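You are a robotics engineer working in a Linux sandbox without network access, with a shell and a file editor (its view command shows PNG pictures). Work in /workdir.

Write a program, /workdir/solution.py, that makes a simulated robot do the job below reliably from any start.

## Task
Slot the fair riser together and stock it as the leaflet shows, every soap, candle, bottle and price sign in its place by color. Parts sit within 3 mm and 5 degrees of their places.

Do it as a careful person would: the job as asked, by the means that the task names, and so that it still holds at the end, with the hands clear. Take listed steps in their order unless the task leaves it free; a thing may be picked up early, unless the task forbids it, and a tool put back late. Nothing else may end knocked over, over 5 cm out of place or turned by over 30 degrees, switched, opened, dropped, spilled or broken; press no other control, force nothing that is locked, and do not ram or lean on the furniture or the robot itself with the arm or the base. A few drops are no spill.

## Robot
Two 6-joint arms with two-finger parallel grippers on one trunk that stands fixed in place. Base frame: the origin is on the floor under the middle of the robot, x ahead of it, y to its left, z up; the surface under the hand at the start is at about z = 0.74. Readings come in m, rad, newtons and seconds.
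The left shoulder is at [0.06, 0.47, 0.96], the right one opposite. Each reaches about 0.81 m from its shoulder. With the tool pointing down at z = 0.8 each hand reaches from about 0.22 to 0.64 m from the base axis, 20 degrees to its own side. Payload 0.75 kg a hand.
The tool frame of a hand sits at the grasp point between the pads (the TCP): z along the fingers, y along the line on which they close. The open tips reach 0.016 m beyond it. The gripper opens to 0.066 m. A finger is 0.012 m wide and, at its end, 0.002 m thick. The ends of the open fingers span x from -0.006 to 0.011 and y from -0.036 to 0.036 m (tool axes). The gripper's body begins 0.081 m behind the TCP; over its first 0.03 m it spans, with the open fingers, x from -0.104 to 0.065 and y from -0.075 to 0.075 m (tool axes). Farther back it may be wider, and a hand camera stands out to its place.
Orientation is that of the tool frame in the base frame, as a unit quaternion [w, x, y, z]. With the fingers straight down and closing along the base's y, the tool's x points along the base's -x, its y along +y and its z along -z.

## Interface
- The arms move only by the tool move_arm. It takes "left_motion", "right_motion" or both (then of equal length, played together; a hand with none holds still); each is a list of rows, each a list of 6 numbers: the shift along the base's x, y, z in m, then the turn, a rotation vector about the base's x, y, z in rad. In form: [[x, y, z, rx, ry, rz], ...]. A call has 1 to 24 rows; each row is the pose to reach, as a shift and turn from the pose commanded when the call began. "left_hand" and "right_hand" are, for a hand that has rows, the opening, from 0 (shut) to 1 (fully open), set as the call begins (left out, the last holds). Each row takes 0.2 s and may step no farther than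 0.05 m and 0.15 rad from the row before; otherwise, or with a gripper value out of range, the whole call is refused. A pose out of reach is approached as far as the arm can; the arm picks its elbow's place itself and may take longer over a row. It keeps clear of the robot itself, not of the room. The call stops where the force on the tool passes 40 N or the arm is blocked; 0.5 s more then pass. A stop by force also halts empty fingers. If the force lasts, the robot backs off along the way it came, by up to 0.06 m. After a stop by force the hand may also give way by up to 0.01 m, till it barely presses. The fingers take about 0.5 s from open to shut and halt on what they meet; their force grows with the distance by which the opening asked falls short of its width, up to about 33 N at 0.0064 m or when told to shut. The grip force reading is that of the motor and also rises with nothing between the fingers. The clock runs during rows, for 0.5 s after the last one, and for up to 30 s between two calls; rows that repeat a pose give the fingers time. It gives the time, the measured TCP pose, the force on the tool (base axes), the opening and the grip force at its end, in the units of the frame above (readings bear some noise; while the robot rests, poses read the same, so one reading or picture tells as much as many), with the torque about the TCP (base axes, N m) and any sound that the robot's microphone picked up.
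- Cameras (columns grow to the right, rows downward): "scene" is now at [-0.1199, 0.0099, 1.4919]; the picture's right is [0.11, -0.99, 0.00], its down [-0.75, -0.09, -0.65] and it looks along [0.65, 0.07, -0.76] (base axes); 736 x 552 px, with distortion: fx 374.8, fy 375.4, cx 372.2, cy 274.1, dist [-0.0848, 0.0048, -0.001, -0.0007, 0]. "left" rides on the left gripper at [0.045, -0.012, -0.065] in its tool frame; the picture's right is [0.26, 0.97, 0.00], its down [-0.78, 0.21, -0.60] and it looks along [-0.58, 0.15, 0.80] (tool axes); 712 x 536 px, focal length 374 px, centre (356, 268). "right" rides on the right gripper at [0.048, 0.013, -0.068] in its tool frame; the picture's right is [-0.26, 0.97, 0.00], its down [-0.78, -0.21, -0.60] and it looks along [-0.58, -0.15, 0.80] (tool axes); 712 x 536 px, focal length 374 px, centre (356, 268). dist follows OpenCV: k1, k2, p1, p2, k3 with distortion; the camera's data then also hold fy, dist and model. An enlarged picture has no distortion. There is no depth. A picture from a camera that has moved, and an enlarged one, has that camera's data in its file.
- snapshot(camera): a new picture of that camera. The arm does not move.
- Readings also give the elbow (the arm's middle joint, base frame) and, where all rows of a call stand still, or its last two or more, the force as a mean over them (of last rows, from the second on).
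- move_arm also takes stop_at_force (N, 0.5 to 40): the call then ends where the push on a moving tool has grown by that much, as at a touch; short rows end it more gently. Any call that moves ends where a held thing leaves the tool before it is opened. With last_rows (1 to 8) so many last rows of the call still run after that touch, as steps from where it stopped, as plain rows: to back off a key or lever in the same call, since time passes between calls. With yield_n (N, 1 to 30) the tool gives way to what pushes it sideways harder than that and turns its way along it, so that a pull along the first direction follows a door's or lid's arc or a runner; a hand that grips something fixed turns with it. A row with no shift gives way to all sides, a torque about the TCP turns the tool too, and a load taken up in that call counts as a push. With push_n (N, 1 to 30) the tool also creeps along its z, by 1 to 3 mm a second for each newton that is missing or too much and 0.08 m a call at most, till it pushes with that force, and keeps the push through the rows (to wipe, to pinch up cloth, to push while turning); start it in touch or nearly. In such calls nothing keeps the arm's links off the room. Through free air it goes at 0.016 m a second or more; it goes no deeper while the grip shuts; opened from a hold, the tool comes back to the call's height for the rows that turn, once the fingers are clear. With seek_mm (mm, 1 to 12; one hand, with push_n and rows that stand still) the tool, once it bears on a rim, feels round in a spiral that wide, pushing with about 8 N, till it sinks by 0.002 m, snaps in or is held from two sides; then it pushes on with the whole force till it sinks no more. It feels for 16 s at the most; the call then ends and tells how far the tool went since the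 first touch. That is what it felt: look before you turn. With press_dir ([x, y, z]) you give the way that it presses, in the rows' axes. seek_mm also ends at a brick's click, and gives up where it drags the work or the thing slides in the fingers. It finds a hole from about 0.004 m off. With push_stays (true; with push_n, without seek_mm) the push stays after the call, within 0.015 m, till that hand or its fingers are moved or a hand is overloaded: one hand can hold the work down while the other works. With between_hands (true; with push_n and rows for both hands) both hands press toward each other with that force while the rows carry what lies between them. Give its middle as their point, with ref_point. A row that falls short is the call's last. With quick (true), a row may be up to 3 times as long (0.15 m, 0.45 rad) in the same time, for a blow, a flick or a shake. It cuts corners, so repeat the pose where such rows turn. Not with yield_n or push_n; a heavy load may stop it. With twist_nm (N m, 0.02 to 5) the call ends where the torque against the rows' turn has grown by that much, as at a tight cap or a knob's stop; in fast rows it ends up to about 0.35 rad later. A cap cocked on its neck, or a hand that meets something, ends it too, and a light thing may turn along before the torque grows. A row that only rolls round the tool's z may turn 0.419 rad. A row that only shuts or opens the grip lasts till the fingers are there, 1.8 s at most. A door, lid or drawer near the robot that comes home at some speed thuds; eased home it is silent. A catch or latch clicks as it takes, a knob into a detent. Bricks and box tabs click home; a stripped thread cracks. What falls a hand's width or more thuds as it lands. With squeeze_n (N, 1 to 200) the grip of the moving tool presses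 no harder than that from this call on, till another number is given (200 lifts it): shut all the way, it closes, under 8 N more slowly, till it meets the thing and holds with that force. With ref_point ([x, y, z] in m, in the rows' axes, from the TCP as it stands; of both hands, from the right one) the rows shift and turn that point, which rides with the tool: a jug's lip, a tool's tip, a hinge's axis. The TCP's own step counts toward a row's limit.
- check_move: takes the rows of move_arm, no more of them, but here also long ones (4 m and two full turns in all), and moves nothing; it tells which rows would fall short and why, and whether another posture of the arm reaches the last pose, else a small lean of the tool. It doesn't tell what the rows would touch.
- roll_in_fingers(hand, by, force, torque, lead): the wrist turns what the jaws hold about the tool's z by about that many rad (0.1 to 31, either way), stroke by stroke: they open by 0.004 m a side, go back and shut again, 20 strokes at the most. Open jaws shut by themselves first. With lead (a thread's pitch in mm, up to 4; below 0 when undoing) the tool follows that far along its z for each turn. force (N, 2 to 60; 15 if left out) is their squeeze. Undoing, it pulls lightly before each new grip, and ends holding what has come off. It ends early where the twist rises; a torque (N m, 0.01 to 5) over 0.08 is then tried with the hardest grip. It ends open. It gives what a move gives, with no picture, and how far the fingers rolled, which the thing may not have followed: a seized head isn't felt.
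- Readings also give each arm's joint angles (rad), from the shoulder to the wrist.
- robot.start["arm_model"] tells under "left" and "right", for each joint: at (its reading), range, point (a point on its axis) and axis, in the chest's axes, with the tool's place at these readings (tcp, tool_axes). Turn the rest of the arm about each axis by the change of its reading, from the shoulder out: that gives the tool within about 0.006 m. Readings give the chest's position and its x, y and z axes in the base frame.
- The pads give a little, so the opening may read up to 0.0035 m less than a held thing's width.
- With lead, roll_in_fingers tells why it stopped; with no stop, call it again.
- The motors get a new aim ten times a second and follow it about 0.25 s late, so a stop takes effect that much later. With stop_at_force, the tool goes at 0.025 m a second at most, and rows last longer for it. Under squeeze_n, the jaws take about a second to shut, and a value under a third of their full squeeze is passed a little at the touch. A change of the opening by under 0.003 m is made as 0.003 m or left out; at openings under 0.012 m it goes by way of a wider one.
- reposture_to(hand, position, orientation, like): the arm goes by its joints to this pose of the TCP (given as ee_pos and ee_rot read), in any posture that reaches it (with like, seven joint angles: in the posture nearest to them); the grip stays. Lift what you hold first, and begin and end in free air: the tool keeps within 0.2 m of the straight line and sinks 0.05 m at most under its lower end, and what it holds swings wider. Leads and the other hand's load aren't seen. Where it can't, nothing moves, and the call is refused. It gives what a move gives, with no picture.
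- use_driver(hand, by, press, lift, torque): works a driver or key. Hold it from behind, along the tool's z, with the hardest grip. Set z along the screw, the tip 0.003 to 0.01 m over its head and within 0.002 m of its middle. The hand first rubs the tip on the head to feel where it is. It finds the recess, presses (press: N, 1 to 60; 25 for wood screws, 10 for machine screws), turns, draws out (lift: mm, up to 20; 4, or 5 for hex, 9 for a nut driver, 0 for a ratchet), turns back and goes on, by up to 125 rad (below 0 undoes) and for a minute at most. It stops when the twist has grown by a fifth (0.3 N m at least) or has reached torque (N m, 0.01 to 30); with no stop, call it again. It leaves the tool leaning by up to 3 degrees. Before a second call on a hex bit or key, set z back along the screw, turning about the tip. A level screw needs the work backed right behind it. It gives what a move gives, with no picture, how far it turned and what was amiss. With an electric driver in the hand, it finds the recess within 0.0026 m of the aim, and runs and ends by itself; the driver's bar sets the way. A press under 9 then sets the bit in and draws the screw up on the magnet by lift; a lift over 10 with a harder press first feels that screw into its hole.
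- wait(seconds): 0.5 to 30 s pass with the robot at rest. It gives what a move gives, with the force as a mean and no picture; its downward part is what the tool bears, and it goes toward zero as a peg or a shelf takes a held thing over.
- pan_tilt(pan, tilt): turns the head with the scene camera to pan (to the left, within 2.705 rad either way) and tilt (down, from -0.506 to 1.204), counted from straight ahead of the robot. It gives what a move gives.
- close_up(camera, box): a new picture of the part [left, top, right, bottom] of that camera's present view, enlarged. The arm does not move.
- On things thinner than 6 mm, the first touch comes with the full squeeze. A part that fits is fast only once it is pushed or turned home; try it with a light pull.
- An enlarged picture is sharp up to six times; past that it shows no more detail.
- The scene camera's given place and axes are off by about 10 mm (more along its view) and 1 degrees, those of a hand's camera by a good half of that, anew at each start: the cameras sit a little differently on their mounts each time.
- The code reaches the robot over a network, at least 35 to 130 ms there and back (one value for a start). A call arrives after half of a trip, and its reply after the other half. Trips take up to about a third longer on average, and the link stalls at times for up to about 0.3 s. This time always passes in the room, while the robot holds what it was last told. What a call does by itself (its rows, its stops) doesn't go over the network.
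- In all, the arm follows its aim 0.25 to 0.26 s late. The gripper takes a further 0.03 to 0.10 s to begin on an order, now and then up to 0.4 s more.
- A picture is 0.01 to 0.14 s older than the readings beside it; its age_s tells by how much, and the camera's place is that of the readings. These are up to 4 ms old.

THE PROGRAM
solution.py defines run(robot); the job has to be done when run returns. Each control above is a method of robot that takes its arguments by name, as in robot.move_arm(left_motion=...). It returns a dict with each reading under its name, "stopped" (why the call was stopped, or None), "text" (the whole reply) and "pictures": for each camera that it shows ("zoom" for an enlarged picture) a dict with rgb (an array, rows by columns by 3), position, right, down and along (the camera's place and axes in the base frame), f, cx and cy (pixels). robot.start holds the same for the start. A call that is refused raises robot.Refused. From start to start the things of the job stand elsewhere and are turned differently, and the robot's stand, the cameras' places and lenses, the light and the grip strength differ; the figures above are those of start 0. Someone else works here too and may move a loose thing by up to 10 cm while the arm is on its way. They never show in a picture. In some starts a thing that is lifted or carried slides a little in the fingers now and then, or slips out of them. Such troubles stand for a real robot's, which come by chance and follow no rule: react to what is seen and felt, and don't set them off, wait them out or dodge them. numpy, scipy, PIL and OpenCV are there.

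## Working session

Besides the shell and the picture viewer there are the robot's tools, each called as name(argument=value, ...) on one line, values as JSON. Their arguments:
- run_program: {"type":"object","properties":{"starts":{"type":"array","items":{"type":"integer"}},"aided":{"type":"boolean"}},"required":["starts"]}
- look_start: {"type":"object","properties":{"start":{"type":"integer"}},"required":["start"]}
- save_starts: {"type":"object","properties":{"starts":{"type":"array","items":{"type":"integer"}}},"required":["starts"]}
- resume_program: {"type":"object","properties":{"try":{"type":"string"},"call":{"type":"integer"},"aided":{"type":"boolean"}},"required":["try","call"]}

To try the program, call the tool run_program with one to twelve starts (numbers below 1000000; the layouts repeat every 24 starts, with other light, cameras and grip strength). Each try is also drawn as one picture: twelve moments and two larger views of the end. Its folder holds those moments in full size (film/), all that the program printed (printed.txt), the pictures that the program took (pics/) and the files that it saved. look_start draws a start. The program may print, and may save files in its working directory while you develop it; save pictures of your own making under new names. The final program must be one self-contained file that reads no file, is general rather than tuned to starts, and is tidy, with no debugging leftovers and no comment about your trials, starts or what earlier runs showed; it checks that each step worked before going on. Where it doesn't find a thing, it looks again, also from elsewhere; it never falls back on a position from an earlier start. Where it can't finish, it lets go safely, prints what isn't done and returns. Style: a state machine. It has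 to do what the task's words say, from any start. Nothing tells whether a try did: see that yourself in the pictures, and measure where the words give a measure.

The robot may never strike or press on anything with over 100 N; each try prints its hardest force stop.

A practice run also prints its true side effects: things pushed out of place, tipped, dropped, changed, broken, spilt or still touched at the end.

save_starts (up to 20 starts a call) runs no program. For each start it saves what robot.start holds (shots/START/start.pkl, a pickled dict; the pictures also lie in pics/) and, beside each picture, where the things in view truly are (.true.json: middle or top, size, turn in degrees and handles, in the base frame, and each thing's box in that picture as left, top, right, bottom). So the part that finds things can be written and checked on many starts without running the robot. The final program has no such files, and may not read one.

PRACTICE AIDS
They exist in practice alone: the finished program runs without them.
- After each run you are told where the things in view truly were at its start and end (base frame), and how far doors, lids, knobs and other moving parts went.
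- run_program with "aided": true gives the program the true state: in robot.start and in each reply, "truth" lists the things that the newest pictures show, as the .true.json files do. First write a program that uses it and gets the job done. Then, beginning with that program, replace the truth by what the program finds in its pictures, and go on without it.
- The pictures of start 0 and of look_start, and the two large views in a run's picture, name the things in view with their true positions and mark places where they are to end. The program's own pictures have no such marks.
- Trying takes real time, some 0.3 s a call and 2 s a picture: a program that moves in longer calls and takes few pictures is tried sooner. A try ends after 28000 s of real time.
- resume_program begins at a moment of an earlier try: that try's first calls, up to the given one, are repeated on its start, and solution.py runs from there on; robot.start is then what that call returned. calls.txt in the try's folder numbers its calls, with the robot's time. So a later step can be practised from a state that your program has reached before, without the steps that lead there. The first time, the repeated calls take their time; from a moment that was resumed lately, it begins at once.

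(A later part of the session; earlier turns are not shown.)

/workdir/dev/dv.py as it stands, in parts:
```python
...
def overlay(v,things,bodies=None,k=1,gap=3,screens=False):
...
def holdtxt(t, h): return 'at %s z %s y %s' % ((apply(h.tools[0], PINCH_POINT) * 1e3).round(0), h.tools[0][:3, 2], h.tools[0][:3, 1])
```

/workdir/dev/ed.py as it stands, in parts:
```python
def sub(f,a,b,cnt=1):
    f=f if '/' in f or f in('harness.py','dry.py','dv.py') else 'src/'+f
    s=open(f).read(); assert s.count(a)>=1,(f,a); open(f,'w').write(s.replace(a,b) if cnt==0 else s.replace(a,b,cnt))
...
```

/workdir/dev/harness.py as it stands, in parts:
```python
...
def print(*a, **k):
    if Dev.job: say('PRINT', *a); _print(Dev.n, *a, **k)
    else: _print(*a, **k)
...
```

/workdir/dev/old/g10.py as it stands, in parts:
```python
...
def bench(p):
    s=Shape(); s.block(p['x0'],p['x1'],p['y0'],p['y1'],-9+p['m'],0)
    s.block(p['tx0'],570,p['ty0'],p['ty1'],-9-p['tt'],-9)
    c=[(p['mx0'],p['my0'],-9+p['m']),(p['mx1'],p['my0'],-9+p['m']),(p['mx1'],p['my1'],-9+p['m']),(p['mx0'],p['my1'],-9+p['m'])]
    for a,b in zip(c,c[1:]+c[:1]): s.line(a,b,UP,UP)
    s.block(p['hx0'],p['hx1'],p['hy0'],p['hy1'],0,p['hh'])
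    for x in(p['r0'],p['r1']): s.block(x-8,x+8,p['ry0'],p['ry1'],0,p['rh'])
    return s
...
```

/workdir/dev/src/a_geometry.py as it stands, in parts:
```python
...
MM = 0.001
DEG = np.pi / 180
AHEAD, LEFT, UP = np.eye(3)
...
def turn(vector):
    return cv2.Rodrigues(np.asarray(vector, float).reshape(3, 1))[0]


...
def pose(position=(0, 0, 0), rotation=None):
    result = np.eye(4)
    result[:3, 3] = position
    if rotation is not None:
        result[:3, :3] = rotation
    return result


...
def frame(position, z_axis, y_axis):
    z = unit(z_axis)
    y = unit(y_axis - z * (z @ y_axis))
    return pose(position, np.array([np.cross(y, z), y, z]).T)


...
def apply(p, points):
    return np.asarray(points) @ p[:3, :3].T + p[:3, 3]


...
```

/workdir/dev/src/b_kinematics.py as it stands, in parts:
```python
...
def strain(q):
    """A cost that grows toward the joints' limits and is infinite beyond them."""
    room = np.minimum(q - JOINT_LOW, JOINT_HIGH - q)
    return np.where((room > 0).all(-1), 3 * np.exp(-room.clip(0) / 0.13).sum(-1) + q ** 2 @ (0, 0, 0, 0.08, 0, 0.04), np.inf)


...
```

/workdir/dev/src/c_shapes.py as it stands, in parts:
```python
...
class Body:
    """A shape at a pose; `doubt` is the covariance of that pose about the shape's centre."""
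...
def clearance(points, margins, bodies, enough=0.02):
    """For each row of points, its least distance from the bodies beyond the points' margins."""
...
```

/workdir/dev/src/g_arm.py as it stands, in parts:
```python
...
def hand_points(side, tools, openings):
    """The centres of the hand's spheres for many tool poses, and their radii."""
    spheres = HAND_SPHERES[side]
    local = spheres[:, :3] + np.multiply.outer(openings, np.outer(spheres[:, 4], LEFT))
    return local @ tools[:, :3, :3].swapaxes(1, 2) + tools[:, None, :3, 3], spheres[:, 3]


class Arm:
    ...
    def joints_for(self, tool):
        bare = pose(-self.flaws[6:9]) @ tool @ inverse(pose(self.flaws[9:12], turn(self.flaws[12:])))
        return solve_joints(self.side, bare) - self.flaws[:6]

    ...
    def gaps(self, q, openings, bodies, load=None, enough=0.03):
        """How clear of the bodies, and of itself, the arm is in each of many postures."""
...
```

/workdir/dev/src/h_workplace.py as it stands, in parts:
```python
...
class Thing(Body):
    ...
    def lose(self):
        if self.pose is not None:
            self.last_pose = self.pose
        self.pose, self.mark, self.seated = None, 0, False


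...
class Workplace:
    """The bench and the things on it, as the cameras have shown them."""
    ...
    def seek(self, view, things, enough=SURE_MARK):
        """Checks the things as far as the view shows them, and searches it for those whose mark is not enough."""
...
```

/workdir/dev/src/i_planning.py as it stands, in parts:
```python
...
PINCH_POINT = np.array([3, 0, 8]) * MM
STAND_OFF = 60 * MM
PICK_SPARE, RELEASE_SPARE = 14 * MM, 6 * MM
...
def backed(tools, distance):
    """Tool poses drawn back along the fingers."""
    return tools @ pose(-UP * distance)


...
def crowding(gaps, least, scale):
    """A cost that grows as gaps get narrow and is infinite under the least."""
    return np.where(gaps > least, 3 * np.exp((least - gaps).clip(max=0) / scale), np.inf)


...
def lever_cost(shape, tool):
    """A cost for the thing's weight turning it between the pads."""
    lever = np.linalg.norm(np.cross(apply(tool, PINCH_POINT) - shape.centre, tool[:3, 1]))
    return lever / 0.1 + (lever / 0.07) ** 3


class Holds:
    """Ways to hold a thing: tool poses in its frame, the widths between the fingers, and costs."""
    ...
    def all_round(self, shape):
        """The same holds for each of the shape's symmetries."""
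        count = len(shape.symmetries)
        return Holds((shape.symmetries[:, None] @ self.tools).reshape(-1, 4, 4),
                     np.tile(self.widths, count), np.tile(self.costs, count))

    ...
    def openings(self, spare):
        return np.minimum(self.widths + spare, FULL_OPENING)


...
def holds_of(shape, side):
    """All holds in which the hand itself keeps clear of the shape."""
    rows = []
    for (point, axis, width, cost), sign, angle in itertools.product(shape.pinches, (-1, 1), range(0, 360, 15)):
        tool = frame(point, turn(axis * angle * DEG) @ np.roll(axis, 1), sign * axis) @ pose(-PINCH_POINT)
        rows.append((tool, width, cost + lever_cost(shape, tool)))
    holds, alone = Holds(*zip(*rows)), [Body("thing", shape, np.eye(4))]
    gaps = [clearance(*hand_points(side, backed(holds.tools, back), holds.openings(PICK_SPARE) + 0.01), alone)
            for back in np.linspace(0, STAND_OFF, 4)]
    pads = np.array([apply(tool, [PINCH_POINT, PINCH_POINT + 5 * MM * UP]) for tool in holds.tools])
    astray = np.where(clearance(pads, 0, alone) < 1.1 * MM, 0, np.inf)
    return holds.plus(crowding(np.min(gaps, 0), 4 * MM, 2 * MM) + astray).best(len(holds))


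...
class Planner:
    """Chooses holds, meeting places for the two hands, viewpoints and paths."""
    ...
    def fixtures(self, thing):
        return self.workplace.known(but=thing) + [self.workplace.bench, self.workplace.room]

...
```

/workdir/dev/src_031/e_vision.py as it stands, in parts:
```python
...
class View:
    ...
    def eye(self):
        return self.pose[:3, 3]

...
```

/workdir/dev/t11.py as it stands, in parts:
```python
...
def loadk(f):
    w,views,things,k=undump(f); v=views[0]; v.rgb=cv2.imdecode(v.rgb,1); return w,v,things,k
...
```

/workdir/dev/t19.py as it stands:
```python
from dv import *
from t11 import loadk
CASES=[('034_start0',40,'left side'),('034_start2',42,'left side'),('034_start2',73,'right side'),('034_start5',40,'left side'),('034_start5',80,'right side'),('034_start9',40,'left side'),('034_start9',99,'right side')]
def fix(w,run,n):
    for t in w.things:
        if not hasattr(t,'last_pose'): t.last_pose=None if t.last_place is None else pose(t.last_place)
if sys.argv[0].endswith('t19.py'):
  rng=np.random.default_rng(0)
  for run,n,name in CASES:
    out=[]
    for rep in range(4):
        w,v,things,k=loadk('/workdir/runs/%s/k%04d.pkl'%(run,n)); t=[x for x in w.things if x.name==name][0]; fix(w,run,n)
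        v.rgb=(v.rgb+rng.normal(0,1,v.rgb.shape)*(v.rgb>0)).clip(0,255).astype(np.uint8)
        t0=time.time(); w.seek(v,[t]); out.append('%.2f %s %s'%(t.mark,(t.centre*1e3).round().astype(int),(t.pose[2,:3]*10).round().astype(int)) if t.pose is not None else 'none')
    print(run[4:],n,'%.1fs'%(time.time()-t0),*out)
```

```bash
cd /workdir/dev; cat src/g_arm.py; cat harness.py; cat c2.py
```

```text
# ---------------------------------------------------------------- the robot

FULL_OPENING, SHUT = 66 * MM, 2 * MM
ROW_LIMITS = np.array([0.045, 0.135])
FLAW_DOUBT = np.diag(np.repeat([0.03, 0.015, 0.001, 0.01], [6, 3, 3, 3]) ** 2)
LEAST_STROKE = np.array([0.006, 0.01, 0.014, 0.014, 0.014, 0.01])


class Setback(Exception):
    """A step has not worked."""


def camera_pose(picture):
    axes = np.array([picture["right"], picture["down"], picture["along"]]).T
    return pose(picture["position"], nearest_rotation(axes))


def hand_bodies(side, tool, opening):
    return [Body("hand", HANDS[side], tool)] + [
        Body("finger", shape, tool @ pose(LEFT * sign * opening / 2)) for sign, shape in FINGERS.items()]


def hand_points(side, tools, openings):
    """The centres of the hand's spheres for many tool poses, and their radii."""
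    spheres = HAND_SPHERES[side]
    local = spheres[:, :3] + np.multiply.outer(openings, np.outer(spheres[:, 4], LEFT))
    return local @ tools[:, :3, :3].swapaxes(1, 2) + tools[:, None, :3, 3], spheres[:, 3]


class Arm:
    """One arm: where its tool truly is, what it holds, and how to move it in spite of its soft joints."""

    def __init__(self, rig, side, start):
        self.rig, self.side = rig, side
        self.flaws, self.flaw_doubt = np.zeros(15), FLAW_DOUBT.copy()
        self.aim, self.lean, self.bias = None, np.zeros(6), np.zeros(6)
        self.load = self.grip = self.width = None
        self.adrift = True
        self.read(start)
        self.mount = self.measure_mount(start["pictures"][side])

    def measure_mount(self, picture):
        """Where the camera sits on the hand, from how it sees the fingers."""
        view = View(picture, inverse(self.pose) @ camera_pose(picture))
        Fit([view], hand_bodies(self.side, np.eye(4), self.opening)[1:], [], [Unknown([view], view.eye, doubt(6, 0.6))])
        return view.pose

    def read(self, reply):
        rotation = Rotation.from_quat(np.roll(reply[self.side + "_ee_rot"], -1)).as_matrix()
        self.q = solve_joints(self.side, pose(reply[self.side + "_ee_pos"], rotation))
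        self.opening = reply[self.side + "_gripper_width"]
        self.pose = self.tool_at(self.q)
        if self.load:
            self.load.move_to(self.pose @ self.grip)

    def tool_at(self, q, flaws=None):
        """The true tool pose; the flaws are offsets of the joints, of the shoulder and of the tool."""
        flaws = self.flaws if flaws is None else flaws
        return pose(flaws[6:9]) @ forward(self.side, q + flaws[:6]) @ pose(flaws[9:12], turn(flaws[12:]))

    def joints_for(self, tool):
        bare = pose(-self.flaws[6:9]) @ tool @ inverse(pose(self.flaws[9:12], turn(self.flaws[12:])))
        return solve_joints(self.side, bare) - self.flaws[:6]

    def sensitivity(self):
        tool = self.tool_at(self.q)
        return np.array([difference(tool, self.tool_at(self.q, self.flaws + step)) for step in 1e-5 * np.eye(15)]).T / 1e-5

    def unknown(self, views, mistrust):
        """The doubt about the tool's pose, shared by its camera's views and its load."""
        effect = self.sensitivity()
        members = [self] + [view for view in views if view.arm is self] + ([self.load] if self.load else [])
        flaw_doubt = self.flaw_doubt + mistrust * FLAW_DOUBT
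        return Unknown(members, self.pose[:3, 3], effect @ flaw_doubt @ effect.T + doubt(0.02, 0.005))

    def learn(self, unknown, mistrust, sure):
        """Updates the flaws from a fit that has moved the tool's pose; only a sure fit lessens the doubt."""
        self.flaw_doubt = self.flaw_doubt + mistrust * FLAW_DOUBT
        gain = self.flaw_doubt @ self.sensitivity().T @ np.linalg.inv(unknown.prior)
        for _ in range(3):
            self.flaws = self.flaws + gain @ difference(self.tool_at(self.q), self.pose)
        self.flaw_doubt = self.flaw_doubt - sure * gain @ (unknown.prior - unknown.covariance) @ gain.T
        self.pose = self.tool_at(self.q)
        self.hold(self.load)

    def hold(self, thing):
        self.load, self.grip = thing, inverse(self.pose) @ thing.pose if thing else None

    def has_lost_load(self):
        return self.load is not None and self.opening < SHUT

    def bodies(self, q=None):
        q = self.q if q is None else q
        _, places, axes = chain(self.side, q + self.flaws[:6])
        shoulder, elbow, wrist = places[1:4] + self.flaws[6:9]
        return hand_bodies(self.side, self.tool_at(q), self.opening) + [
            Body("forearm", FOREARM_SHAPE, frame(wrist, elbow - wrist, axes[4])),
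            Body("upper arm", UPPER_ARM_SHAPE, frame(shoulder, elbow - shoulder, axes[1]))]

    def gaps(self, q, openings, bodies, load=None, enough=0.03):
        """How clear of the bodies, and of itself, the arm is in each of many postures."""
        tools = self.tool_at(q)
        points, radii = hand_points(self.side, tools, openings)
        places = chain(self.side, q + self.flaws[:6])[1] + self.flaws[6:9]
        forearm = places[:, 3:4] + (places[:, 2:3] - places[:, 3:4]) * FOREARM_SPHERES[:, :1] / FOREARM
        points, radii = np.hstack([points, forearm]), np.r_[radii, FOREARM_SPHERES[:, 1]]
        own = [Body("hand", HANDS[self.side], np.eye(4))]
        if load:
            own.append(Body("load", load.shape, self.grip))
            probes = apply(self.grip, load.shape.probes) @ tools[:, :3, :3].swapaxes(1, 2) + tools[:, None, :3, 3]
            points, radii = np.hstack([points, probes]), np.r_[radii, np.full(probes.shape[1], 2 * MM)]
        folded = (forearm[:, 1:] - tools[:, None, :3, 3]) @ tools[:, :3, :3]
        as_read = points + (forward(self.side, q) - tools)[:, None, :3, 3]
        return np.min([clearance(points, radii, bodies, enough), clearance(as_read, radii, [DECK], enough),
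                       clearance(folded, FOREARM_SPHERES[1:, 1] - 15 * MM, own, enough)], 0)

    def jump(self, q):
        """Goes to a posture through free air, after which the motors' aim is known."""
        sag, play = joint_drag(self.side, q)
        tool = forward(self.side, q - sag)
        self.rig.call("reposture_to", hand=self.side, position=tool[:3, 3].tolist(), like=np.insert(q, 2, 0).tolist(),
                      orientation=np.roll(Rotation.from_matrix(tool[:3, :3]).as_quat(), 1).tolist())
        self.aim, self.lean, self.adrift = q - sag, np.clip((q - self.q) / play, -1, 1), False
        self.bias = np.zeros(6)

    def rows_needed(self, a, b, pace):
        step = np.linalg.norm(difference(forward(self.side, a), forward(self.side, b)).reshape(2, 3), axis=1)
        return int(max(*(step / ROW_LIMITS), abs(b - a).max() / 0.15) / pace) + 1

    def send(self, aims, **options):
        """Sends the motors' aims as rows; a stop is a setback."""
        rows, last = [], self.aim
        for aim in aims:
            count = self.rows_needed(last, aim, 1)
            rows, last = rows + list(np.linspace(last, aim, count + 1)[1:]), aim
        for batch in np.array_split(rows, (len(rows) - 1) // 24 + 1):
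            origin = forward(self.side, self.aim)
            options[self.side + "_motion"] = [difference(origin, tool).tolist() for tool in forward(self.side, batch)]
            reply = self.rig.call("move_arm", **options)
            self.aim = batch[-1]
            if reply["stopped"] or "out of reach" in reply["text"]:
                self.aim, self.lean, self.adrift = self.q, np.zeros(6), True
                raise Setback(f"the {self.side} arm stopped: {reply['stopped'] or 'out of reach'}")
            if self.load and abs(self.opening - self.width) > 2 * MM:
                raise Setback(f"the {self.load.name} has slipped: the fingers are {self.opening / MM:.0f} mm apart")

    def follow(self, path, pace=0.9, rest=1, learning=0.5):
        """Moves through postures, aiming beyond them by the joints' sag and friction and by a learnt bias."""
        aims, q = [], self.q
        travel = np.minimum(abs(np.diff([q, *path], axis=0)).sum(0), 0.6)
        self.flaw_doubt[range(6), range(6)] += (0.003 * travel) ** 2 + 0.0002 ** 2
        for goal in path:
            for step in np.linspace(q, goal, self.rows_needed(q, goal, pace) + 1)[1:]:
                sag, play = joint_drag(self.side, step)
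                self.lean, q = np.clip(self.lean + (step - q) / 0.001, -1, 1), step
                aims.append(q - sag + play * self.lean + self.bias)
        self.send(aims + aims[-1:] * rest)
        self.bias = np.clip(self.bias + learning * (abs(self.lean) == 1) * (q - self.q), -0.03, 0.03)

    def line_to(self, tool, step=15 * MM):
        """The postures along a straight line, which may use the joints' reserve; None if they are beyond it."""
        count = int(1.6 * np.linalg.norm(difference(self.pose, tool) * np.repeat([1, 0.1], 3)) / step) + 3
        path = self.joints_for(np.array([between(self.pose, tool, share) for share in eased(count)]))
        low, high = np.minimum(JOINT_LOW - JOINT_RESERVE, self.q - 0.01), np.maximum(JOINT_HIGH + JOINT_RESERVE, self.q + 0.01)
        return path if ((low < path) & (path < high)).all() else None

    def glide(self, tool, step=15 * MM, rest=1, learning=0.5):
        """Moves the tool along a straight line."""
        path = self.line_to(tool, step)
        if path is None:
            raise Setback(f"the {self.side} arm can't reach")
        self.follow(path, rest=rest, learning=learning)

    def retreat(self, shift):
        """Shifts the tool as far that way as the arm reaches."""
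        for share in (1, 0.7, 0.4):
            path = self.line_to(shifted(self.pose, shift * share))
            if path is not None:
                return self.follow(path, rest=0, learning=0)

    def draw_back(self, distance):
        self.retreat(-distance * self.pose[:3, 2])

    def settle(self, tool, learning):
        """Rises and comes down to the pose ever more slowly, every joint sliding one way, which is repeatable."""
        q = self.joints_for(tool)
        stroke = q - self.joints_for(shifted(tool, UP * 14 * MM))
        stroke = np.sign(stroke + 0.002) * np.maximum(abs(stroke), LEAST_STROKE)
        self.follow(q - np.outer(np.r_[1, np.linspace(1, 0, 12) ** 2], stroke), 0.5, 1, learning)

    def nudge(self, shift):
        """Shifts the aim slowly and leaves the joints leaning on their friction as they are."""
        count = int(np.linalg.norm(shift) / (1.5 * MM)) + 2
        self.send(self.aim + np.outer(np.r_[eased(count), 1], self.joints_for(shifted(self.pose, shift)) - self.q))

    def feel_round(self):
        """Presses down lightly and feels round for an opening."""
        before = self.q
        reply = self.rig.call("move_arm", push_n=6, seek_mm=3, press_dir=[0, 0, -1], **{self.side + "_motion": [[0] * 6] * 3})
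        self.aim, self.lean, self.adrift = self.q if reply["stopped"] else self.aim + self.q - before, np.zeros(6), True

    def set_opening(self, opening):
        share = float(np.clip(opening / FULL_OPENING, 0, 1))
        self.send([self.aim] * 3, **{self.side + "_hand": share})


class Rig:
    """The robot: two arms and the cameras."""

    def __init__(self, robot):
        self.robot = robot
        self.lenses = robot.start["pictures"]
        self.head = camera_pose(self.lenses["scene"])
        self.arms = [Arm(self, side, robot.start) for side in MIRROR]

    def call(self, name, **arguments):
        try:
            reply = getattr(self.robot, name)(**arguments)
        except self.robot.Refused as refusal:
            raise Setback(f"{name} was refused: {refusal}") from refusal
        if "left_ee_pos" in reply:
            for arm in self.arms:
                arm.read(reply)
        return reply

    def other(self, arm):
        return self.arms[arm is self.arms[0]]

    def bodies(self):
        return [DECK] + [body for arm in self.arms for body in arm.bodies()]

    def turn_head(self, pan, tilt):
        self.call("pan_tilt", pan=pan, tilt=tilt)
        self.head = camera_pose(self.call("snapshot", camera="scene")["pictures"]["scene"])

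    def view(self, points=None, arm=None):
        """A picture from the head or from an arm's camera, enlarged as far as it still holds the points."""
        name, eye = (arm.side, arm.pose @ arm.mount) if arm else ("scene", self.head)
        lens = self.lenses[name]
        size = np.array(lens["rgb"].shape[1::-1])
        pixels = np.array([(0, 0), size])
        if points is not None:
            seen = apply(inverse(eye), points)
            flat = seen[:, :2] / seen[:, 2:].clip(0.02)
            flat *= 1 + lens.get("dist", [0])[0] * (flat ** 2).sum(1, keepdims=True).clip(0, 1.5)
            pixels = (flat * lens["f"] + (lens["cx"], lens["cy"])).clip(0, size)
        half = size / 2 * max(*(np.ptp(pixels, axis=0) / size), 1 / 6)
        middle = ((pixels.min(0) + pixels.max(0)) / 2).clip(half, size - half)
        picture = self.call("close_up", camera=name, box=np.r_[middle - half, middle + half].tolist())["pictures"]["zoom"]
        if not arm:
            return View(picture, self.head, self.bodies())
        screens = arm.bodies()[1:3] + self.other(arm).bodies() + [DECK]
        return View(picture, arm.pose @ arm.mount, screens, arm)


# ================= development harness (not part of the final program)
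import pickle, sys, time, types, os, io
np.set_printoptions(precision=2, suppress=True, linewidth=220)
class Dev: t = 0; n = 0; cpu = 0; log = []; pic = 0; job = None; reply = None
def say(*a):
    with open('log.txt', 'a') as f: _print('[%4d %5.0f]' % (Dev.n, Dev.t), *a, file=f)
_print = __builtins__['print'] if isinstance(__builtins__, dict) else __builtins__.print
def print(*a, **k):
    if Dev.job: say('PRINT', *a); _print(Dev.n, *a, **k)
    else: _print(*a, **k)
def mm(d): return '(' + ' '.join('%.1f' % (v * 1e3) for v in d[:3]) + ' |' + ' '.join('%.1f' % (v / DEG) for v in d[3:]) + ')'
def draw(v, things, bodies):
    im = v.rgb.copy()
    for t in things:
        for u in v.project(apply(t.pose, t.shape.edges[visible_edges(v, t, bodies, 5), 0]))[0]: cv2.circle(im, (int(round(u[0])), int(round(u[1]))), 0, (255, 0, 255), -1)
    return im
def keep(name, ims):
    h = max(i.shape[0] for i in ims); cv2.imwrite('o%04d_%s.jpg' % (Dev.n, name), np.hstack([np.pad(i, ((0, h - i.shape[0]), (0, 0), (0, 0))) for i in ims])[..., ::-1], [1, 92])
def shapes(w): return dict({t.name: t.shape for t in w.things}, bench=w.bench.shape, room=w.room.shape, deck=DECK.shape, **{'h' + k: v for k, v in HANDS.items()}, **{'f%d' % k: v for k, v in FINGERS.items()}, fa=FOREARM_SHAPE, ua=UPPER_ARM_SHAPE)
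def dump(obj, w, path):
    ids = {id(s): k for k, s in shapes(w).items()}; ids[id(w.rig.robot)] = 'robot'; ids[id(w.rig.lenses)] = 'lenses'
    with open(path, 'wb') as f:
        p = pickle.Pickler(f); p.persistent_id = lambda o: ids.get(id(o)); p.dump(obj)
def undump(path, robot=None):
    table = dict(shapes(Workplace(None)), robot=robot, lenses=pickle.load(open(os.path.dirname(path) + '/lenses.pkl', 'rb')))
    u = pickle.Unpickler(open(path, 'rb')); u.persistent_load = table.get; return u.load()
def dumpviews(obj, views, w, path):
    rgbs = [v.rgb for v in views]
    for v in views: v.rgb = cv2.imencode('.jpg', v.rgb, [1, 97, cv2.IMWRITE_JPEG_SAMPLING_FACTOR, cv2.IMWRITE_JPEG_SAMPLING_FACTOR_444])[1]; v.__dict__.pop('smooth', 0); v.__dict__.pop('usable', 0)
    dump(obj, w, path)
    for v, r in zip(views, rgbs): v.rgb = r
def wrap(cls, name):
    def deco(f):
        g = getattr(cls, name); h = lambda self, *a, **k: f(g, self, *a, **k); h.__name__ = name; setattr(cls, name, h)
    return deco
@wrap(Rig, 'call')
def _(g, self, name, **k):
    r = g(self, name, **k); Dev.n += 1; Dev.t = r.get('time', Dev.t)
    if 'time' in r: Dev.reply = r
    extra = [l for l in r['text'].split('\n') if ':' not in l or not l.startswith(('left_', 'right_', 'chest', 'time', 'head', 'left joints allow', 'right joints allow'))]; extra = [l for l in extra if 'stops so far' not in l]
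    if name in ('move_arm', 'reposture_to') and extra: say('TEXT', extra)
    return r
@wrap(Arm, 'follow')
def _(g, self, path, pace=0.9, rest=1, learning=0.5):
    free = learning; b = self.bias.copy(); q0 = self.q; g(self, path, pace, rest, free)
    Dev.log.append((self.side, q0, path[-1], self.aim, self.q, self.lean.copy(), b, free, rest, self.load and self.load.name))
    if CFG.get('moves'): say('   move', self.side[0], len(path), mm(difference(self.tool_at(path[-1]), self.pose)), 'F', Dev.reply[self.side + '_contact_force'], 'w %.1f' % (self.opening * 1e3))
@wrap(Arm, 'settle')
def _(g, self, tool, learning):
    g(self, tool, learning); say('   settle %.2f' % (misfit(self.load, tool @ self.grip) * 1e3))
@wrap(Arm, 'nudge')
def _(g, self, shift):
    p = self.load.pose if self.load else self.pose; g(self, shift); say('   nudge %.1f' % (shift[2] * 1e3), mm(difference(p, self.load.pose if self.load else self.pose)), 'F', Dev.reply[self.side + '_contact_force'])
@wrap(Workplace, 'read_lettering')
def _(g, self, view):
    r = g(self, view)
    if r: say('   letters FLIP')
    return r
@wrap(Fit, 'quality')
def _(g, self, keys):
    q = g(self, keys); Dev.fits.append((q, self)); return q
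@wrap(Workplace, 'observe')
def _(g, self, views, loose=(), *a, **k):
    loose = list(loose); old = {m: m.pose for m in loose + self.rig.arms + [self.base]}; t0 = time.process_time()
    if CFG.get('fits'): dumpviews((self, views, loose, a, k), views, self, 'f%04d.pkl' % Dev.n)
    Dev.fits = []; res = g(self, views, loose, *a, **k)
    if res:
        q, fit = min(Dev.fits, key=lambda x: abs(x[1].score(loose[:1] or None)[0] - res))
        say('  observe %.1fs q%.2f n%d' % (time.process_time() - t0, q, len(Dev.fits)), ' '.join('%s:%.2f/%.0f' % ('S' if not v.arm else v.arm.side[0], *fit.score(None, v)) + (' key %.2f/%.0f' % fit.score(loose[:1], v) if loose else '') for v in views),
            ' '.join((getattr(m, 'name', None) or m.side) + mm(difference(p, m.pose)) for m, p in old.items() if p is not None and (abs(m.pose - p).max() > 1.5e-3 or m in loose[:1])))
        t = loose[0] if loose else None
        if t and t.support and self.is_ready_for(t) and np.linalg.norm(self.seat_of(t)[:3, 3] - t.pose[:3, 3]) < .1:
            say('     to seat', mm(difference(self.seat_of(t), t.pose)), 'misfit %.2f' % (misfit(t, self.seat_of(t)) * 1e3))
    else: say('  observe FAILED', np.array([q for q, f in Dev.fits]))
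    keep('obs', [draw(v, self.known() + [self.bench], self.known() + [self.bench]) for v in views]); return res
@wrap(Workplace, 'seek')
def _(g, self, view, things, **k):
    things = list(things); old = {t: (t.pose, t.mark) for t in things}
    if CFG.get('fits'): dumpviews((self, [view], things, k), [view], self, 'k%04d.pkl' % Dev.n)
    g(self, view, things, **k)
    txt = ' '.join('%s %.2f%s%s' % (''.join(w[:2] for w in t.name.split()), t.mark, ' LY' * int(t.pose is not None and abs(t.pose[2, 2]) < .85), ' GONE' if t.pose is None else '' if old[t][0] is None or (d := apart(t.shape, t.pose, old[t][0])[0]) < .004 else ' MOVED %.0f' % (d * 1e3)) for t in things if t.pose is not old[t][0] or t.pose is None)
    if txt: say('  seek', txt)
    if things: keep('seek', [draw(view, self.known() + [self.bench], self.known() + [self.bench])])
def holdtxt(t, h): return 'at %s z %s y %s' % ((apply(h.tools[0], PINCH_POINT) * 1e3).round(0), h.tools[0][:3, 2], h.tools[0][:3, 1])
@wrap(Planner, 'choose_pick')
def _(g, self, thing, *a):
    t0 = time.process_time(); r = g(self, thing, *a); say('  pick', r and (r[1].side, 'cost %.1f' % r[0], holdtxt(thing, r[2])), '%.1fs' % (time.process_time() - t0)); return r
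@wrap(Job, 'enter')
def _(g, self, state):
    name = state.__name__; Dev.job = self
    dump((self, name, Dev.n, Dev.t), self.workplace, 's%04d_%s.pkl' % (Dev.n, name))
    if name == 'tow': say('   base', mm(difference(self.workplace.bench.pose, self.workplace.base.pose)), 'slip', mm(difference(self.hold.tools[0], inverse(self.thing.pose) @ self.arm.pose)), 'T', Dev.reply[self.arm.side + '_ft_torque'])
    if name == 'plan' and self.due.name in CFG.get('stop', ()) or name in CFG.get('stop', ()) or Dev.t > CFG.get('until', 1e9) or sum(self.setbacks.values()) > CFG.get('most', 99): return None
    say(name.upper(), self.thing.name if self.thing else '', self.arm.side if self.arm else '', holdtxt(self.thing, self.hold) if name == 'approach' else '', 'cpu %.0f' % time.process_time())
    return g(self, state)
def run(robot):
    try:
        if CFG.get('resume'):
            job, name, Dev.n, Dev.t = undump(CFG['resume'], robot); name = CFG.get('state', name)
        else: job, name = Job(robot), 'survey'
        pickle.dump({k: dict(p, rgb=np.zeros(p['rgb'].shape[:2] + (0,))) for k, p in job.rig.lenses.items()}, open('lenses.pkl', 'wb'))
        if CFG.get('code'): globals().update(job=job, name=name); exec(open(CFG['code']).read(), globals()); name = globals()['name']
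        if name: job.run(getattr(job, name))
    except Exception:
        import traceback; t = traceback.format_exc(); say(t); _print('CRASH', '|'.join(l.strip() for l in t.split('\n')[-6:] if '^^' not in l))
    finally: pickle.dump(Dev.log, open('moves.pkl', 'wb')); say('END cpu %.0f' % time.process_time()); _print('seated', sum(t.seated for t in Dev.job.workplace.things) if Dev.job else 0)
sys.modules['sol'] = types.ModuleType('sol'); sys.modules['sol'].__dict__.update(globals())
# forced drops: CFG['drops'] = names; each is dropped once, a few rows into a carry
DROPS=list(CFG['drops']); DR=np.random.default_rng(int(abs(job.rig.head[:3,3]).sum()*1e6)+CFG.get('seed',0))
@wrap(Job,'enter')
def _(g,self,state):
    Dev.state=state.__name__; return g(self,state)
@wrap(Arm,'send')
def _(g,self,aims,**options):
    if self.load and not options and Dev.state in CFG.get('where',('bring','hand_over')) and self.load.name in DROPS and len(aims)>6:
        DROPS.remove(self.load.name); k=int(DR.integers(*CFG.get('rows',(3,min(len(aims)-2,14))))); g(self,aims[:k]); load=self.load; self.load=None
        say('FORCED DROP',load.name,k,len(aims),load.centre); self.set_opening(self.opening+0.008); self.set_opening(0); self.load=load; self.aim=self.aim
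        raise Setback('forced drop')
    return g(self,aims,**options)
```

```bash
cd /workdir/dev; cat > t21.py <<'E'
from t19 import *
for run,n,name in [CASES[int(a)] for a in sys.argv[1:]]:
    w,v,things,k=loadk('/workdir/runs/%s/k%04d.pkl'%(run,n)); t=[x for x in w.things if x.name==name][0]; fix(w,run,n); rng=np.random.default_rng(0)
    for rep in range(5):
        if t.mark<0.4: t.lose(); v.rgb=(v.rgb+rng.normal(0,1,v.rgb.shape)*(v.rgb>0)).clip(0,255).astype(np.uint8); v.__dict__.pop('smooth',0); w.seek(v,[t])
    pl=Planner(w); print(run,n,t.pose.round(3), 'bench',w.bench.pose[:3,3])
    for arm in w.rig.arms:
        h=holds_of(t.shape,arm.side).all_round(t.shape); tools=t.pose@h.tools
        q=arm.joints_for(tools); r0=np.isfinite(strain(q)); r1=np.isfinite(strain(arm.joints_for(backed(tools,STAND_OFF)))); r2=np.isfinite(strain(arm.joints_for(pose(UP*0.045)@tools)))
        ok=r0&r1&r2; print(arm.side,len(h),r0.sum(),r1.sum(),r2.sum(),ok.sum())
        g=np.array([arm.gaps(q[ok],h.openings(PICK_SPARE)[ok],[b],enough=0.012) for b in pl.fixtures(t)]); names=[b.name for b in pl.fixtures(t)]
        for i in np.argsort(-g.min(0))[:6]: print('   ',holdtxt(t,h[[np.nonzero(ok)[0][i]]]),names[g[:,i].argmin()],'%.1f'%(g[:,i].min()*1e3))
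    cv2.imwrite('/workdir/v/c%s.png'%n,overlay(v,[t]) [...,::-1]) if 0 else None
E
python t21.py 5 6; cat dv.py | head -40
```

```text
034_start9 40 [[ 0.88  0.    0.47  0.52]
 [-0.43 -0.41  0.81  0.04]
 [ 0.19 -0.91 -0.36  0.81]
 [ 0.    0.    0.    1.  ]] bench [0.51 0.26 0.75]
left 245 2 2 4 2
    at [-45.   0.  30.] z [0.71 0.   0.71] y [0. 1. 0.] header -27.5
    at [-45.   0.  30.] z [0.71 0.   0.71] y [ 0. -1.  0.] header -32.8
right 245 12 20 22 8
    at [111.   0.  40.] z [0. 0. 1.] y [ 0. -1.  0.] right side -16.4
    at [30.  0. 25.] z [-0.26  0.    0.97] y [0. 1. 0.] right side -17.4
    at [30.  0. 25.] z [-0.26  0.    0.97] y [ 0. -1.  0.] right side -17.8
    at [-45.   0.  30.] z [-0.26  0.    0.97] y [0. 1. 0.] right side -19.4
    at [-45.   0.  30.] z [-0.5   0.    0.87] y [ 0. -1.  0.] right side -21.4
    at [-45.   0.  30.] z [-0.5   0.    0.87] y [0. 1. 0.] right side -21.9
034_start9 99 [[ 0.99 -0.01  0.15  0.51]
 [-0.15 -0.25  0.96  0.08]
 [ 0.03 -0.97 -0.25  0.82]
 [ 0.    0.    0.    1.  ]] bench [0.51 0.26 0.75]
left 245 9 22 23 8
    at [-45.   0.  30.] z [0.71 0.   0.71] y [0. 1. 0.] header -12.4
    at [-45.   0.  30.] z [0.71 0.   0.71] y [ 0. -1.  0.] header -17.1
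    at [-45.   0.  30.] z [1. 0. 0.] y [ 0. -1.  0.] pink soap -19.5
    at [-45.   0.  30.] z [1. 0. 0.] y [0. 1. 0.] pink soap -21.0
    at [-45.   0.  30.] z [ 0.26  0.   -0.97] y [ 0. -1.  0.] base -41.9
    at [-45.   0.  30.] z [ 0.26  0.   -0.97] y [0. 1. 0.] base -42.2
right 245 4 14 10 4
    at [-45.   0.  30.] z [0. 0. 1.] y [0. 1. 0.] header -9.5
    at [-45.   0.  30.] z [0. 0. 1.] y [ 0. -1.  0.] header -9.7
    at [-45.   0.  30.] z [-0.26  0.    0.97] y [0. 1. 0.] header -9.8
    at [30.  0. 25.] z [0. 0. 1.] y [0. 1. 0.] header -9.9
import os
os.environ.setdefault('OPENBLAS_NUM_THREADS','1')
import sys,glob,pickle,json,time
from PIL import Image
__name__='sol'; CFG={}
for f in sorted(glob.glob('/workdir/dev/src/*.py'))+(['/workdir/dev/harness.py']): exec(compile(open(f).read().split('@wrap(Rig')[0],f,'exec'))
sys.modules['sol']=types.ModuleType('sol'); sys.modules['sol'].__dict__.update(globals())
campose=camera_pose
def load(run): return pickle.load(open(f'/workdir/runs/{run}/log.pkl','rb'))
def state(run,n,at='*'): return undump(sorted(glob.glob('/workdir/runs/%s/s%04d_%s.pkl'%(run,n,at)),key=os.path.getmtime)[0])[0]
def fitcase(run,n):
    w,views,loose,a,k=undump('/workdir/runs/%s/f%04d.pkl'%(run,n))
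    for v in views: v.rgb=cv2.imdecode(v.rgb,1)
    return w,views,loose,a,k
def overlay(v,things,bodies=None,k=1,gap=3,screens=False):
    im=cv2.resize(v.rgb,None,fx=k,fy=k,interpolation=cv2.INTER_CUBIC)
    for t in things:
        i=visible_edges(v,t,things if bodies is None else bodies,gap)
        for u,kd in zip((v.project(apply(t.pose,t.shape.edges[i,0]))[0]+0.5)*k-0.5,t.shape.edge_kind[i]): cv2.circle(im,(int(round(u[0])),int(round(u[1]))),0 if k<2 else 1,(255,0,255) if kd!=INNER else (0,0,255),-1)
    for b in v.screens if screens else ():
        for s in b.shape.solids:
            u,z=v.project(apply(b.pose,s.corners))
            if z.min()>0.005: cv2.polylines(im,[cv2.convexHull((u*k).astype(np.int32))],True,(0,255,0),1)
    return im
def mont(ims,cols,name='a',scale=1):
    ims=[np.array(Image.open(i).convert('RGB')) if isinstance(i,str) else i for i in ims]
    ims=[cv2.resize(i,None,fx=scale,fy=scale,interpolation=cv2.INTER_AREA) for i in ims]
    h=max(i.shape[0] for i in ims); w=max(i.shape[1] for i in ims); W=np.zeros((h*((len(ims)+cols-1)//cols),w*cols,3),np.uint8)
    for k,i in enumerate(ims): W[k//cols*h:k//cols*h+i.shape[0],k%cols*w:k%cols*w+i.shape[1]]=i
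    Image.fromarray(W).save(f'/workdir/v/{name}.png')
def truth(st):
    th={}
    for t in json.load(open(f'/workdir/shots/{st%24}/pics/000_scene.true.json'))['things']: th.setdefault(t['name'],[]).append(t)
    return th
def dstitch(pics,f=900,size=(1560,640),aim=(0.47,0.13,0.77)):
    eye=np.array(pics[0]['position']); z=unit(np.array(aim)-eye); T=frame(eye,z,np.cross(z,-LEFT))
    K=np.array([[f,0,size[0]/2-.5],[0,f,size[1]/2-.5],[0,0,1]]); out=np.zeros((size[1],size[0],3),np.uint8)
    for p in pics:
        Kp=np.array([[p['f'],0,p['cx']-.5],[0,p['f'],p['cy']-.5],[0,0,1]]); H=Kp@campose(p)[:3,:3].T@T[:3,:3]@np.linalg.inv(K)
        cv2.warpPerspective(p['rgb'],H,size,out,cv2.INTER_LINEAR|cv2.WARP_INVERSE_MAP,cv2.BORDER_TRANSPARENT)
```

```bash
cd /workdir/dev; cat src/b_kinematics.py; sed -n '/def pinch/,/def set_feet/p' src/c_shapes.py; sed -n '/    def plate/,/    def /p' src/c_shapes.py | head -30
```

```text
# ---------------------------------------------------------------- arm kinematics

MIRROR = {"left": -1.0, "right": 1.0}
SHOULDER = {"left": np.array([0.06, 0.47, 0.96]), "right": np.array([0.06, -0.47, 0.96])}
UPPER_ARM, ELBOW_SET, FOREARM, HAND = np.hypot(0.3, 0.06), np.arctan2(0.06, 0.3), 0.3, 0.1997
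JOINT_LOW = np.array([-0.9, -1.2, 0.45, -2.3, 0.16, -2.98])
JOINT_HIGH = np.array([1.9, 1.17, 2.9, 2.3, 2.12, 2.98])
JOINT_RESERVE = np.array([0.3, 0.04, 0.2, 0.3, 0.06, 0.06])


def about(axis, angle):
    """Rotation matrices about the x, y or z axis, for any array of angles."""
    angle = np.asarray(angle, float)
    i, j = (axis + 1) % 3, (axis + 2) % 3
    result = np.zeros(angle.shape + (3, 3))
    result[..., axis, axis] = 1
    result[..., i, i] = result[..., j, j] = np.cos(angle)
    result[..., j, i] = np.sin(angle)
    result[..., i, j] = -np.sin(angle)
    return result


def chain(side, q):
    """Tool pose, joint places and joint axes for joint angles of shape (..., 6)."""
    s = MIRROR[side]
    waist = about(2, s * q[..., 0])
    fore = waist @ about(1, q[..., 1] + q[..., 2] - np.pi / 2)
    roll = fore @ about(0, s * q[..., 3])
    pitch = roll @ about(1, q[..., 4])
    elbow = SHOULDER[side] + UPPER_ARM * (waist @ about(1, q[..., 1] + ELBOW_SET))[..., 2]
    wrist = elbow + FOREARM * fore[..., 0]
    tool = np.zeros(q.shape[:-1] + (4, 4))
    tool[..., :3, :3] = pitch @ about(0, s * q[..., 5]) @ about(1, np.pi / 2)
    tool[..., :3, 3] = wrist + HAND * pitch[..., 0]
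    tool[..., 3, 3] = 1
    shoulder = SHOULDER[side] + 0 * elbow
    places = np.stack([shoulder, shoulder, elbow, wrist, wrist, wrist], -2)
    axes = np.stack([s * waist[..., 2], waist[..., 1], waist[..., 1],
                     s * fore[..., 0], roll[..., 1], s * pitch[..., 0]], -2)
    return tool, places, axes


def forward(side, q):
    return chain(side, q)[0]


def solve_joints(side, tool):
    """Joint angles for tool poses of shape (..., 4, 4); beyond reach the elbow is straight."""
    s = MIRROR[side]
    d = tool[..., :3, 3] - HAND * tool[..., :3, 2] - SHOULDER[side]
    heading = np.arctan2(d[..., 1], d[..., 0])
    bend = np.arccos(np.clip(((d * d).sum(-1) - UPPER_ARM ** 2 - FOREARM ** 2)
                             / (2 * UPPER_ARM * FOREARM), -1, 1))
    lean = (np.arctan2(np.hypot(d[..., 0], d[..., 1]), d[..., 2])
            - np.arctan2(FOREARM * np.sin(bend), UPPER_ARM + FOREARM * np.cos(bend)))
    fore = about(2, heading) @ about(1, lean + bend - np.pi / 2)
    m = fore.swapaxes(-1, -2) @ tool[..., :3, :3] @ about(1, -np.pi / 2)
    return np.stack([s * heading, lean - ELBOW_SET, bend + ELBOW_SET, s * np.arctan2(m[..., 1, 0], -m[..., 2, 0]),
                     np.arccos(np.clip(m[..., 0, 0], -1, 1)), s * np.arctan2(m[..., 0, 1], m[..., 0, 2])], -1)


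def strain(q):
    """A cost that grows toward the joints' limits and is infinite beyond them."""
    room = np.minimum(q - JOINT_LOW, JOINT_HIGH - q)
    return np.where((room > 0).all(-1), 3 * np.exp(-room.clip(0) / 0.13).sum(-1) + q ** 2 @ (0, 0, 0, 0.08, 0, 0.04), np.inf)


def joint_drag(side, q):
    """How far the soft joints sag under gravity, and half the play that friction gives them."""
    tool, places, axes = chain(side, q)
    ends = np.array([places[3]] * 3 + [tool[:3, 3]] * 3)
    lever = (np.cross(ends - places, -UP) * axes).sum(1)
    sag = lever * [0, 0.042, 0.03, 0.04, 0.012, 0]
    play = np.array([0.0023, 0, 0.006, 0.0016, 0.0033, 0.0025]) + abs(lever) * [0, 0.028, 0, 0.01, 0.006, 0]
    return sag, play
    def pinch(self, places, axis, width, cost=0.0):
        """Places where the fingertips can close on the thing along an axis."""
        self.pinches += [(np.array(p) * MM, axis, width * MM, cost) for p in places]

    def wall(self, places, axis, width):
        """Places to pinch from above with a fingertip, or both, in a hollow."""
        self.walls += [(np.array(p) * MM, axis, width * MM) for p in places]

    @cached_property
    def corners(self):
        return np.vstack([solid.corners for solid in self.solids])

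    @cached_property
    def box(self):
        return corners(*np.c_[self.corners.min(0), self.corners.max(0)].ravel())

    @cached_property
    def centre(self):
        return np.average([s.corners.mean(0) for s in self.solids], 0, [s.hull.volume for s in self.solids])

    @cached_property
    def radius(self):
        return np.linalg.norm(self.corners - self.centre, axis=1).max()

    def depth_below(self, turns):
        """How far the shape reaches below its centre for each of many turns."""
        return -(turns[:, 2] @ (self.corners - self.centre).T).min(1)

    @cached_property
    def probes(self):
        """Points on the surface, for checking its distance from other things."""
        return np.vstack([solid.grid(20 * MM) for solid in self.solids])


class Body:
    """A shape at a pose; `doubt` is the covariance of that pose about the shape's centre."""

    def __init__(self, name, shape, body_pose=None):
        self.name, self.shape, self.pose = name, shape, body_pose
        self.doubt = doubt(1, 0.5)

    @property
    def centre(self):
        return apply(self.pose, self.shape.centre)

    @property
    def box(self):
        return apply(self.pose, self.shape.box)

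    def move_to(self, new_pose):
        both = np.kron(np.eye(2), new_pose[:3, :3] @ self.pose[:3, :3].T)
        self.pose, self.doubt = new_pose, both @ self.doubt @ both.T


def doubt(shift, tilt):
    """A pose covariance from spreads in millimetres and degrees, one for all axes or one each."""
    return np.diag(np.r_[np.ones(3) * shift * MM, np.ones(3) * tilt * DEG] ** 2 + 1e-12)


def apart(shape, a, b):
    """How far and by what angle two poses of a shape differ, symmetries aside."""
    turns = (inverse(a) @ b @ shape.symmetries)[:, :3, :3]
    cosines = turns[:, 2, 2] if shape.is_round else (np.trace(turns, 0, 1, 2) - 1) / 2
    return np.linalg.norm(apply(a, shape.centre) - apply(b, shape.centre)), np.arccos(cosines.max().clip(-1, 1))


def turned_like(shape, a, b):
    """Of the poses in which the shape fills the same room as at `b`, the one that is nearest to `a`."""
    options = b @ shape.symmetries
    return options[(options[:, :3, :3] * a[:3, :3]).sum((1, 2)).argmax()]


def clearance(points, margins, bodies, enough=0.02):
    """For each row of points, its least distance from the bodies beyond the points' margins."""
    flat = np.ascontiguousarray(points.reshape(-1, 3).T)
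    margins = np.broadcast_to(margins, points.shape[:-1]).ravel()
    gaps, reach = np.full(len(margins), enough), margins + enough
    lows, highs = flat - reach, flat + reach
    lowest, highest = lows.min(1, initial=9), highs.max(1, initial=-9)
    for body in bodies:
        box = body.box
        if (box.max(0) < lowest).any() or (box.min(0) > highest).any():
            continue
        near = np.nonzero(((lows < box.max(0)[:, None]) & (highs > box.min(0)[:, None])).all(0))[0]
        local = apply(inverse(body.pose), flat[:, near].T).T
        low, high = local - reach[near], local + reach[near]
        for solid in body.shape.solids if len(near) else ():
            close = ((low < solid.high[:, None]) & (high > solid.low[:, None])).all(0)
            if close.any():
                index = near[close]
                gaps[index] = np.minimum(gaps[index], solid.distance(local[:, close].T) - margins[index])
    return gaps.reshape(points.shape[:-1]).min(-1)
    def plate(self, thickness, top, bottom, chamfer=0.6):
        """An upright plate in the xz plane; top and bottom are steps: x, z, x, z, ..., x."""
        def steps(profile):
```

```bash
cd /workdir/dev; cat > t22.py <<'E'
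from dv import *
w=Workplace(None); t=w.things[1]
h=holds_of(t.shape,'left'); d={}
for x in h:
    p=tuple((apply(x.tools[0],PINCH_POINT)*1e3).round().astype(int))+(int(x.widths[0]*1e3),); d.setdefault(p,[]).append(x.costs[0])
for p in sorted(d): print(p,len(d[p]),'%.1f'%min(d[p]))
E
python t22.py | sed 's/np.int64//g; s/[()]//g'; sed -n '/    def plate/,/    def [a-z]*(self, [a-oq-z]/p' src/c_shapes.py | head -24
```

```text
-45, 0, 30, 8 25 3.3
-20, 0, 62, 8 15 1.3
1, 0, 70, 8 13 0.6
20, 0, 62, 8 11 0.3
30, 0, 25, 8 11 0.7
45, 0, 80, 8 6 0.2
45, 0, 100, 8 8 0.5
65, 0, 105, 8 11 0.8
85, 0, 100, 8 10 1.1
111, -6, 150, 27 13 4.2
111, -5, 150, 27 4 4.2
111, 0, 40, 8 20 2.0
111, 0, 70, 8 19 1.8
111, 0, 100, 8 13 2.3
111, 0, 140, 8 15 4.2
111, 0, 150, 27 34 4.2
111, 6, 150, 27 17 4.2
    def plate(self, thickness, top, bottom, chamfer=0.6):
        """An upright plate in the xz plane; top and bottom are steps: x, z, x, z, ..., x."""
        def steps(profile):
            return [np.array([profile[i + 2 * k], 0, profile[i + 1]], float)
                    for i in range(0, len(profile) - 1, 2) for k in (0, 1)]
        outline = steps(top) + steps(bottom)[::-1]
        half = LEFT * thickness / 2
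        for a, b, c in zip(outline, outline[1:] + outline[:1], outline[2:] + outline[:2]):
            out, out_next = np.cross(unit(b - a), LEFT), np.cross(unit(c - b), LEFT)
            for sign in (-1, 1):
                self.line(a + sign * half, b + sign * half, sign * LEFT, out, chamfer)
            if out_next @ (b - a) > 0:
                self.line(b - half, b + half, out, out_next, chamfer)
        self.rests = (0.3, 0.35, 0.35, 0, 0, 0)
        breaks = sorted(set(top[::2] + bottom[::2]))
        for x0, x1 in zip(breaks, breaks[1:]):
            z0, z1 = (p[1::2][np.searchsorted(p[::2], (x0 + x1) / 2) - 1] for p in (bottom, top))
            self.solid(x0, x1, -thickness / 2, thickness / 2, z0, z1)

    def lathe(self, profile):
        """A round body from (radius, z, whether a line shows there), listed from the foot up."""
        slopes = [np.arctan2(r0 - r1, z1 - z0) for (r0, z0, _), (r1, z1, _) in zip(profile, profile[1:])]
        for i, ((r0, z0, _), (r1, z1, lined)) in enumerate(zip(profile, profile[1:])):
            if i + 1 < len(slopes):
```

```bash
cd /workdir/dev; cat ed.py; python - <<'E'
from ed import *
sub('src/i_planning.py','crowding(np.min(gaps, 0), 4 * MM, 2 * MM) + astray','crowding(np.min(gaps, 0), 2.5 * MM, 3 * MM) + astray') if 0 else None
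E
cat > t22.py <<'E'
from dv import *
w=Workplace(None); t=w.things[1]; shape=t.shape; side='left'
rows=[]
for (point, axis, width, cost), sign, angle in itertools.product(shape.pinches, (-1, 1), range(0, 360, 15)):
    if axis[1]: continue
    tool = frame(point, turn(axis * angle * DEG) @ np.roll(axis, 1), sign * axis) @ pose(-PINCH_POINT)
    rows.append((tool, width, cost + lever_cost(shape, tool)))
holds, alone = Holds(*zip(*rows)), [Body("thing", shape, np.eye(4))]
gaps = np.min([clearance(*hand_points(side, backed(holds.tools, back), holds.openings(PICK_SPARE) + 0.01), alone) for back in np.linspace(0, STAND_OFF, 4)],0)
d={}
for x,g in zip(holds,gaps):
    p=tuple(int(v) for v in (apply(x.tools[0],PINCH_POINT)*1e3).round())+(int(x.widths[0]*1e3),); d.setdefault(p,[]).append((g,x.costs[0]))
for p in sorted(d): print(p,np.sort([g for g,c in d[p]])[::-1][:12:2]*1e3,'%.1f'%d[p][0][1])
print(shape.centre)
E
python t22.py
```

```text
def sub(f,a,b,cnt=1):
    f=f if '/' in f or f in('harness.py','dry.py','dv.py') else 'src/'+f
    s=open(f).read(); assert s.count(a)>=1,(f,a); open(f,'w').write(s.replace(a,b) if cnt==0 else s.replace(a,b,cnt))
def span(f,a,b,new):
    f=f if '/' in f or f in('harness.py','dry.py','dv.py') else 'src/'+f
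    s=open(f).read(); i=s.index(a); j=s.index(b,i) if b else len(s); open(f,'w').write(s[:i]+new+s[j:])
(-63, -6, 51, 24) [ 2.62  1.3   0.83  0.67  0.04 -1.1 ] 2.2
(-63, -5, 51, 24) [ 0.67 -0.96 -1.22] 2.2
(-63, 0, 51, 24) [ 0.67  0.67  0.67  0.64 -0.24 -0.24] 2.2
(-63, 5, 51, 24) [-5.28] 2.2
(-63, 6, 51, 24) [2.62 1.3  0.83 0.67 0.14 0.03] 2.2
(-42, -6, 21, 42) [2.62 1.58 1.58 1.58 1.58 1.58] 4.5
(-42, -5, 21, 42) [0.92] 4.5
(-42, 0, 21, 42) [1.58 1.58 1.58 1.58 1.58 1.58] 4.5
(-42, 5, 21, 42) [  0.6  -17.94] 4.5
(-42, 6, 21, 42) [2.62 1.58 1.58 1.58 1.58 1.58] 4.5
(1, -6, 87, 24) [ 2.62  1.3   0.83  0.67  0.04 -1.1 ] 2.3
(1, -5, 87, 24) [ 0.67 -0.96 -1.22] 2.3
(1, 0, 87, 24) [ 0.67  0.67  0.67  0.64 -0.24 -0.24] 2.2
(1, 5, 87, 24) [-5.28] 2.3
(1, 6, 87, 24) [2.62 1.3  0.83 0.67 0.14 0.03] 2.3
(65, -6, 123, 24) [ 2.62  1.3   0.97  0.71  0.04 -1.1 ] 3.1
(65, -5, 123, 24) [ 0.84 -0.96 -5.28] 3.1
(65, 0, 123, 24) [ 0.97  0.97  0.97  0.64 -0.24 -0.24] 3.1
(65, 5, 123, 24) [-16.6] 3.1
(65, 6, 123, 24) [2.62 1.3  0.97 0.83 0.14 0.03] 3.1
(111, -6, 128, 27) [3.03 2.62 2.58 2.26 0.83 0.82] 2.9
(111, -6, 150, 27) [12.26 12.26 12.26 12.26 12.26 12.26] 4.1
(111, -5, 128, 27) [ 2.08  0.22 -9.92] 2.9
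(111, -5, 150, 27) [12.26 12.14  0.34] 4.1
(111, 0, 128, 27) [0.82 0.82 0.82 0.82 0.82 0.82] 2.8
(111, 0, 150, 27) [12.26 12.26 12.26 12.26 12.26 12.26] 4.1
(111, 5, 128, 27) [-11.71] 2.9
(111, 5, 150, 27) [-16.89] 4.1
(111, 6, 128, 27) [3.03 2.62 2.58 2.26 1.89 0.83] 2.9
(111, 6, 150, 27) [12.26 12.26 12.26 12.26 12.26 12.26] 4.1
[0.04 0.   0.07]
```

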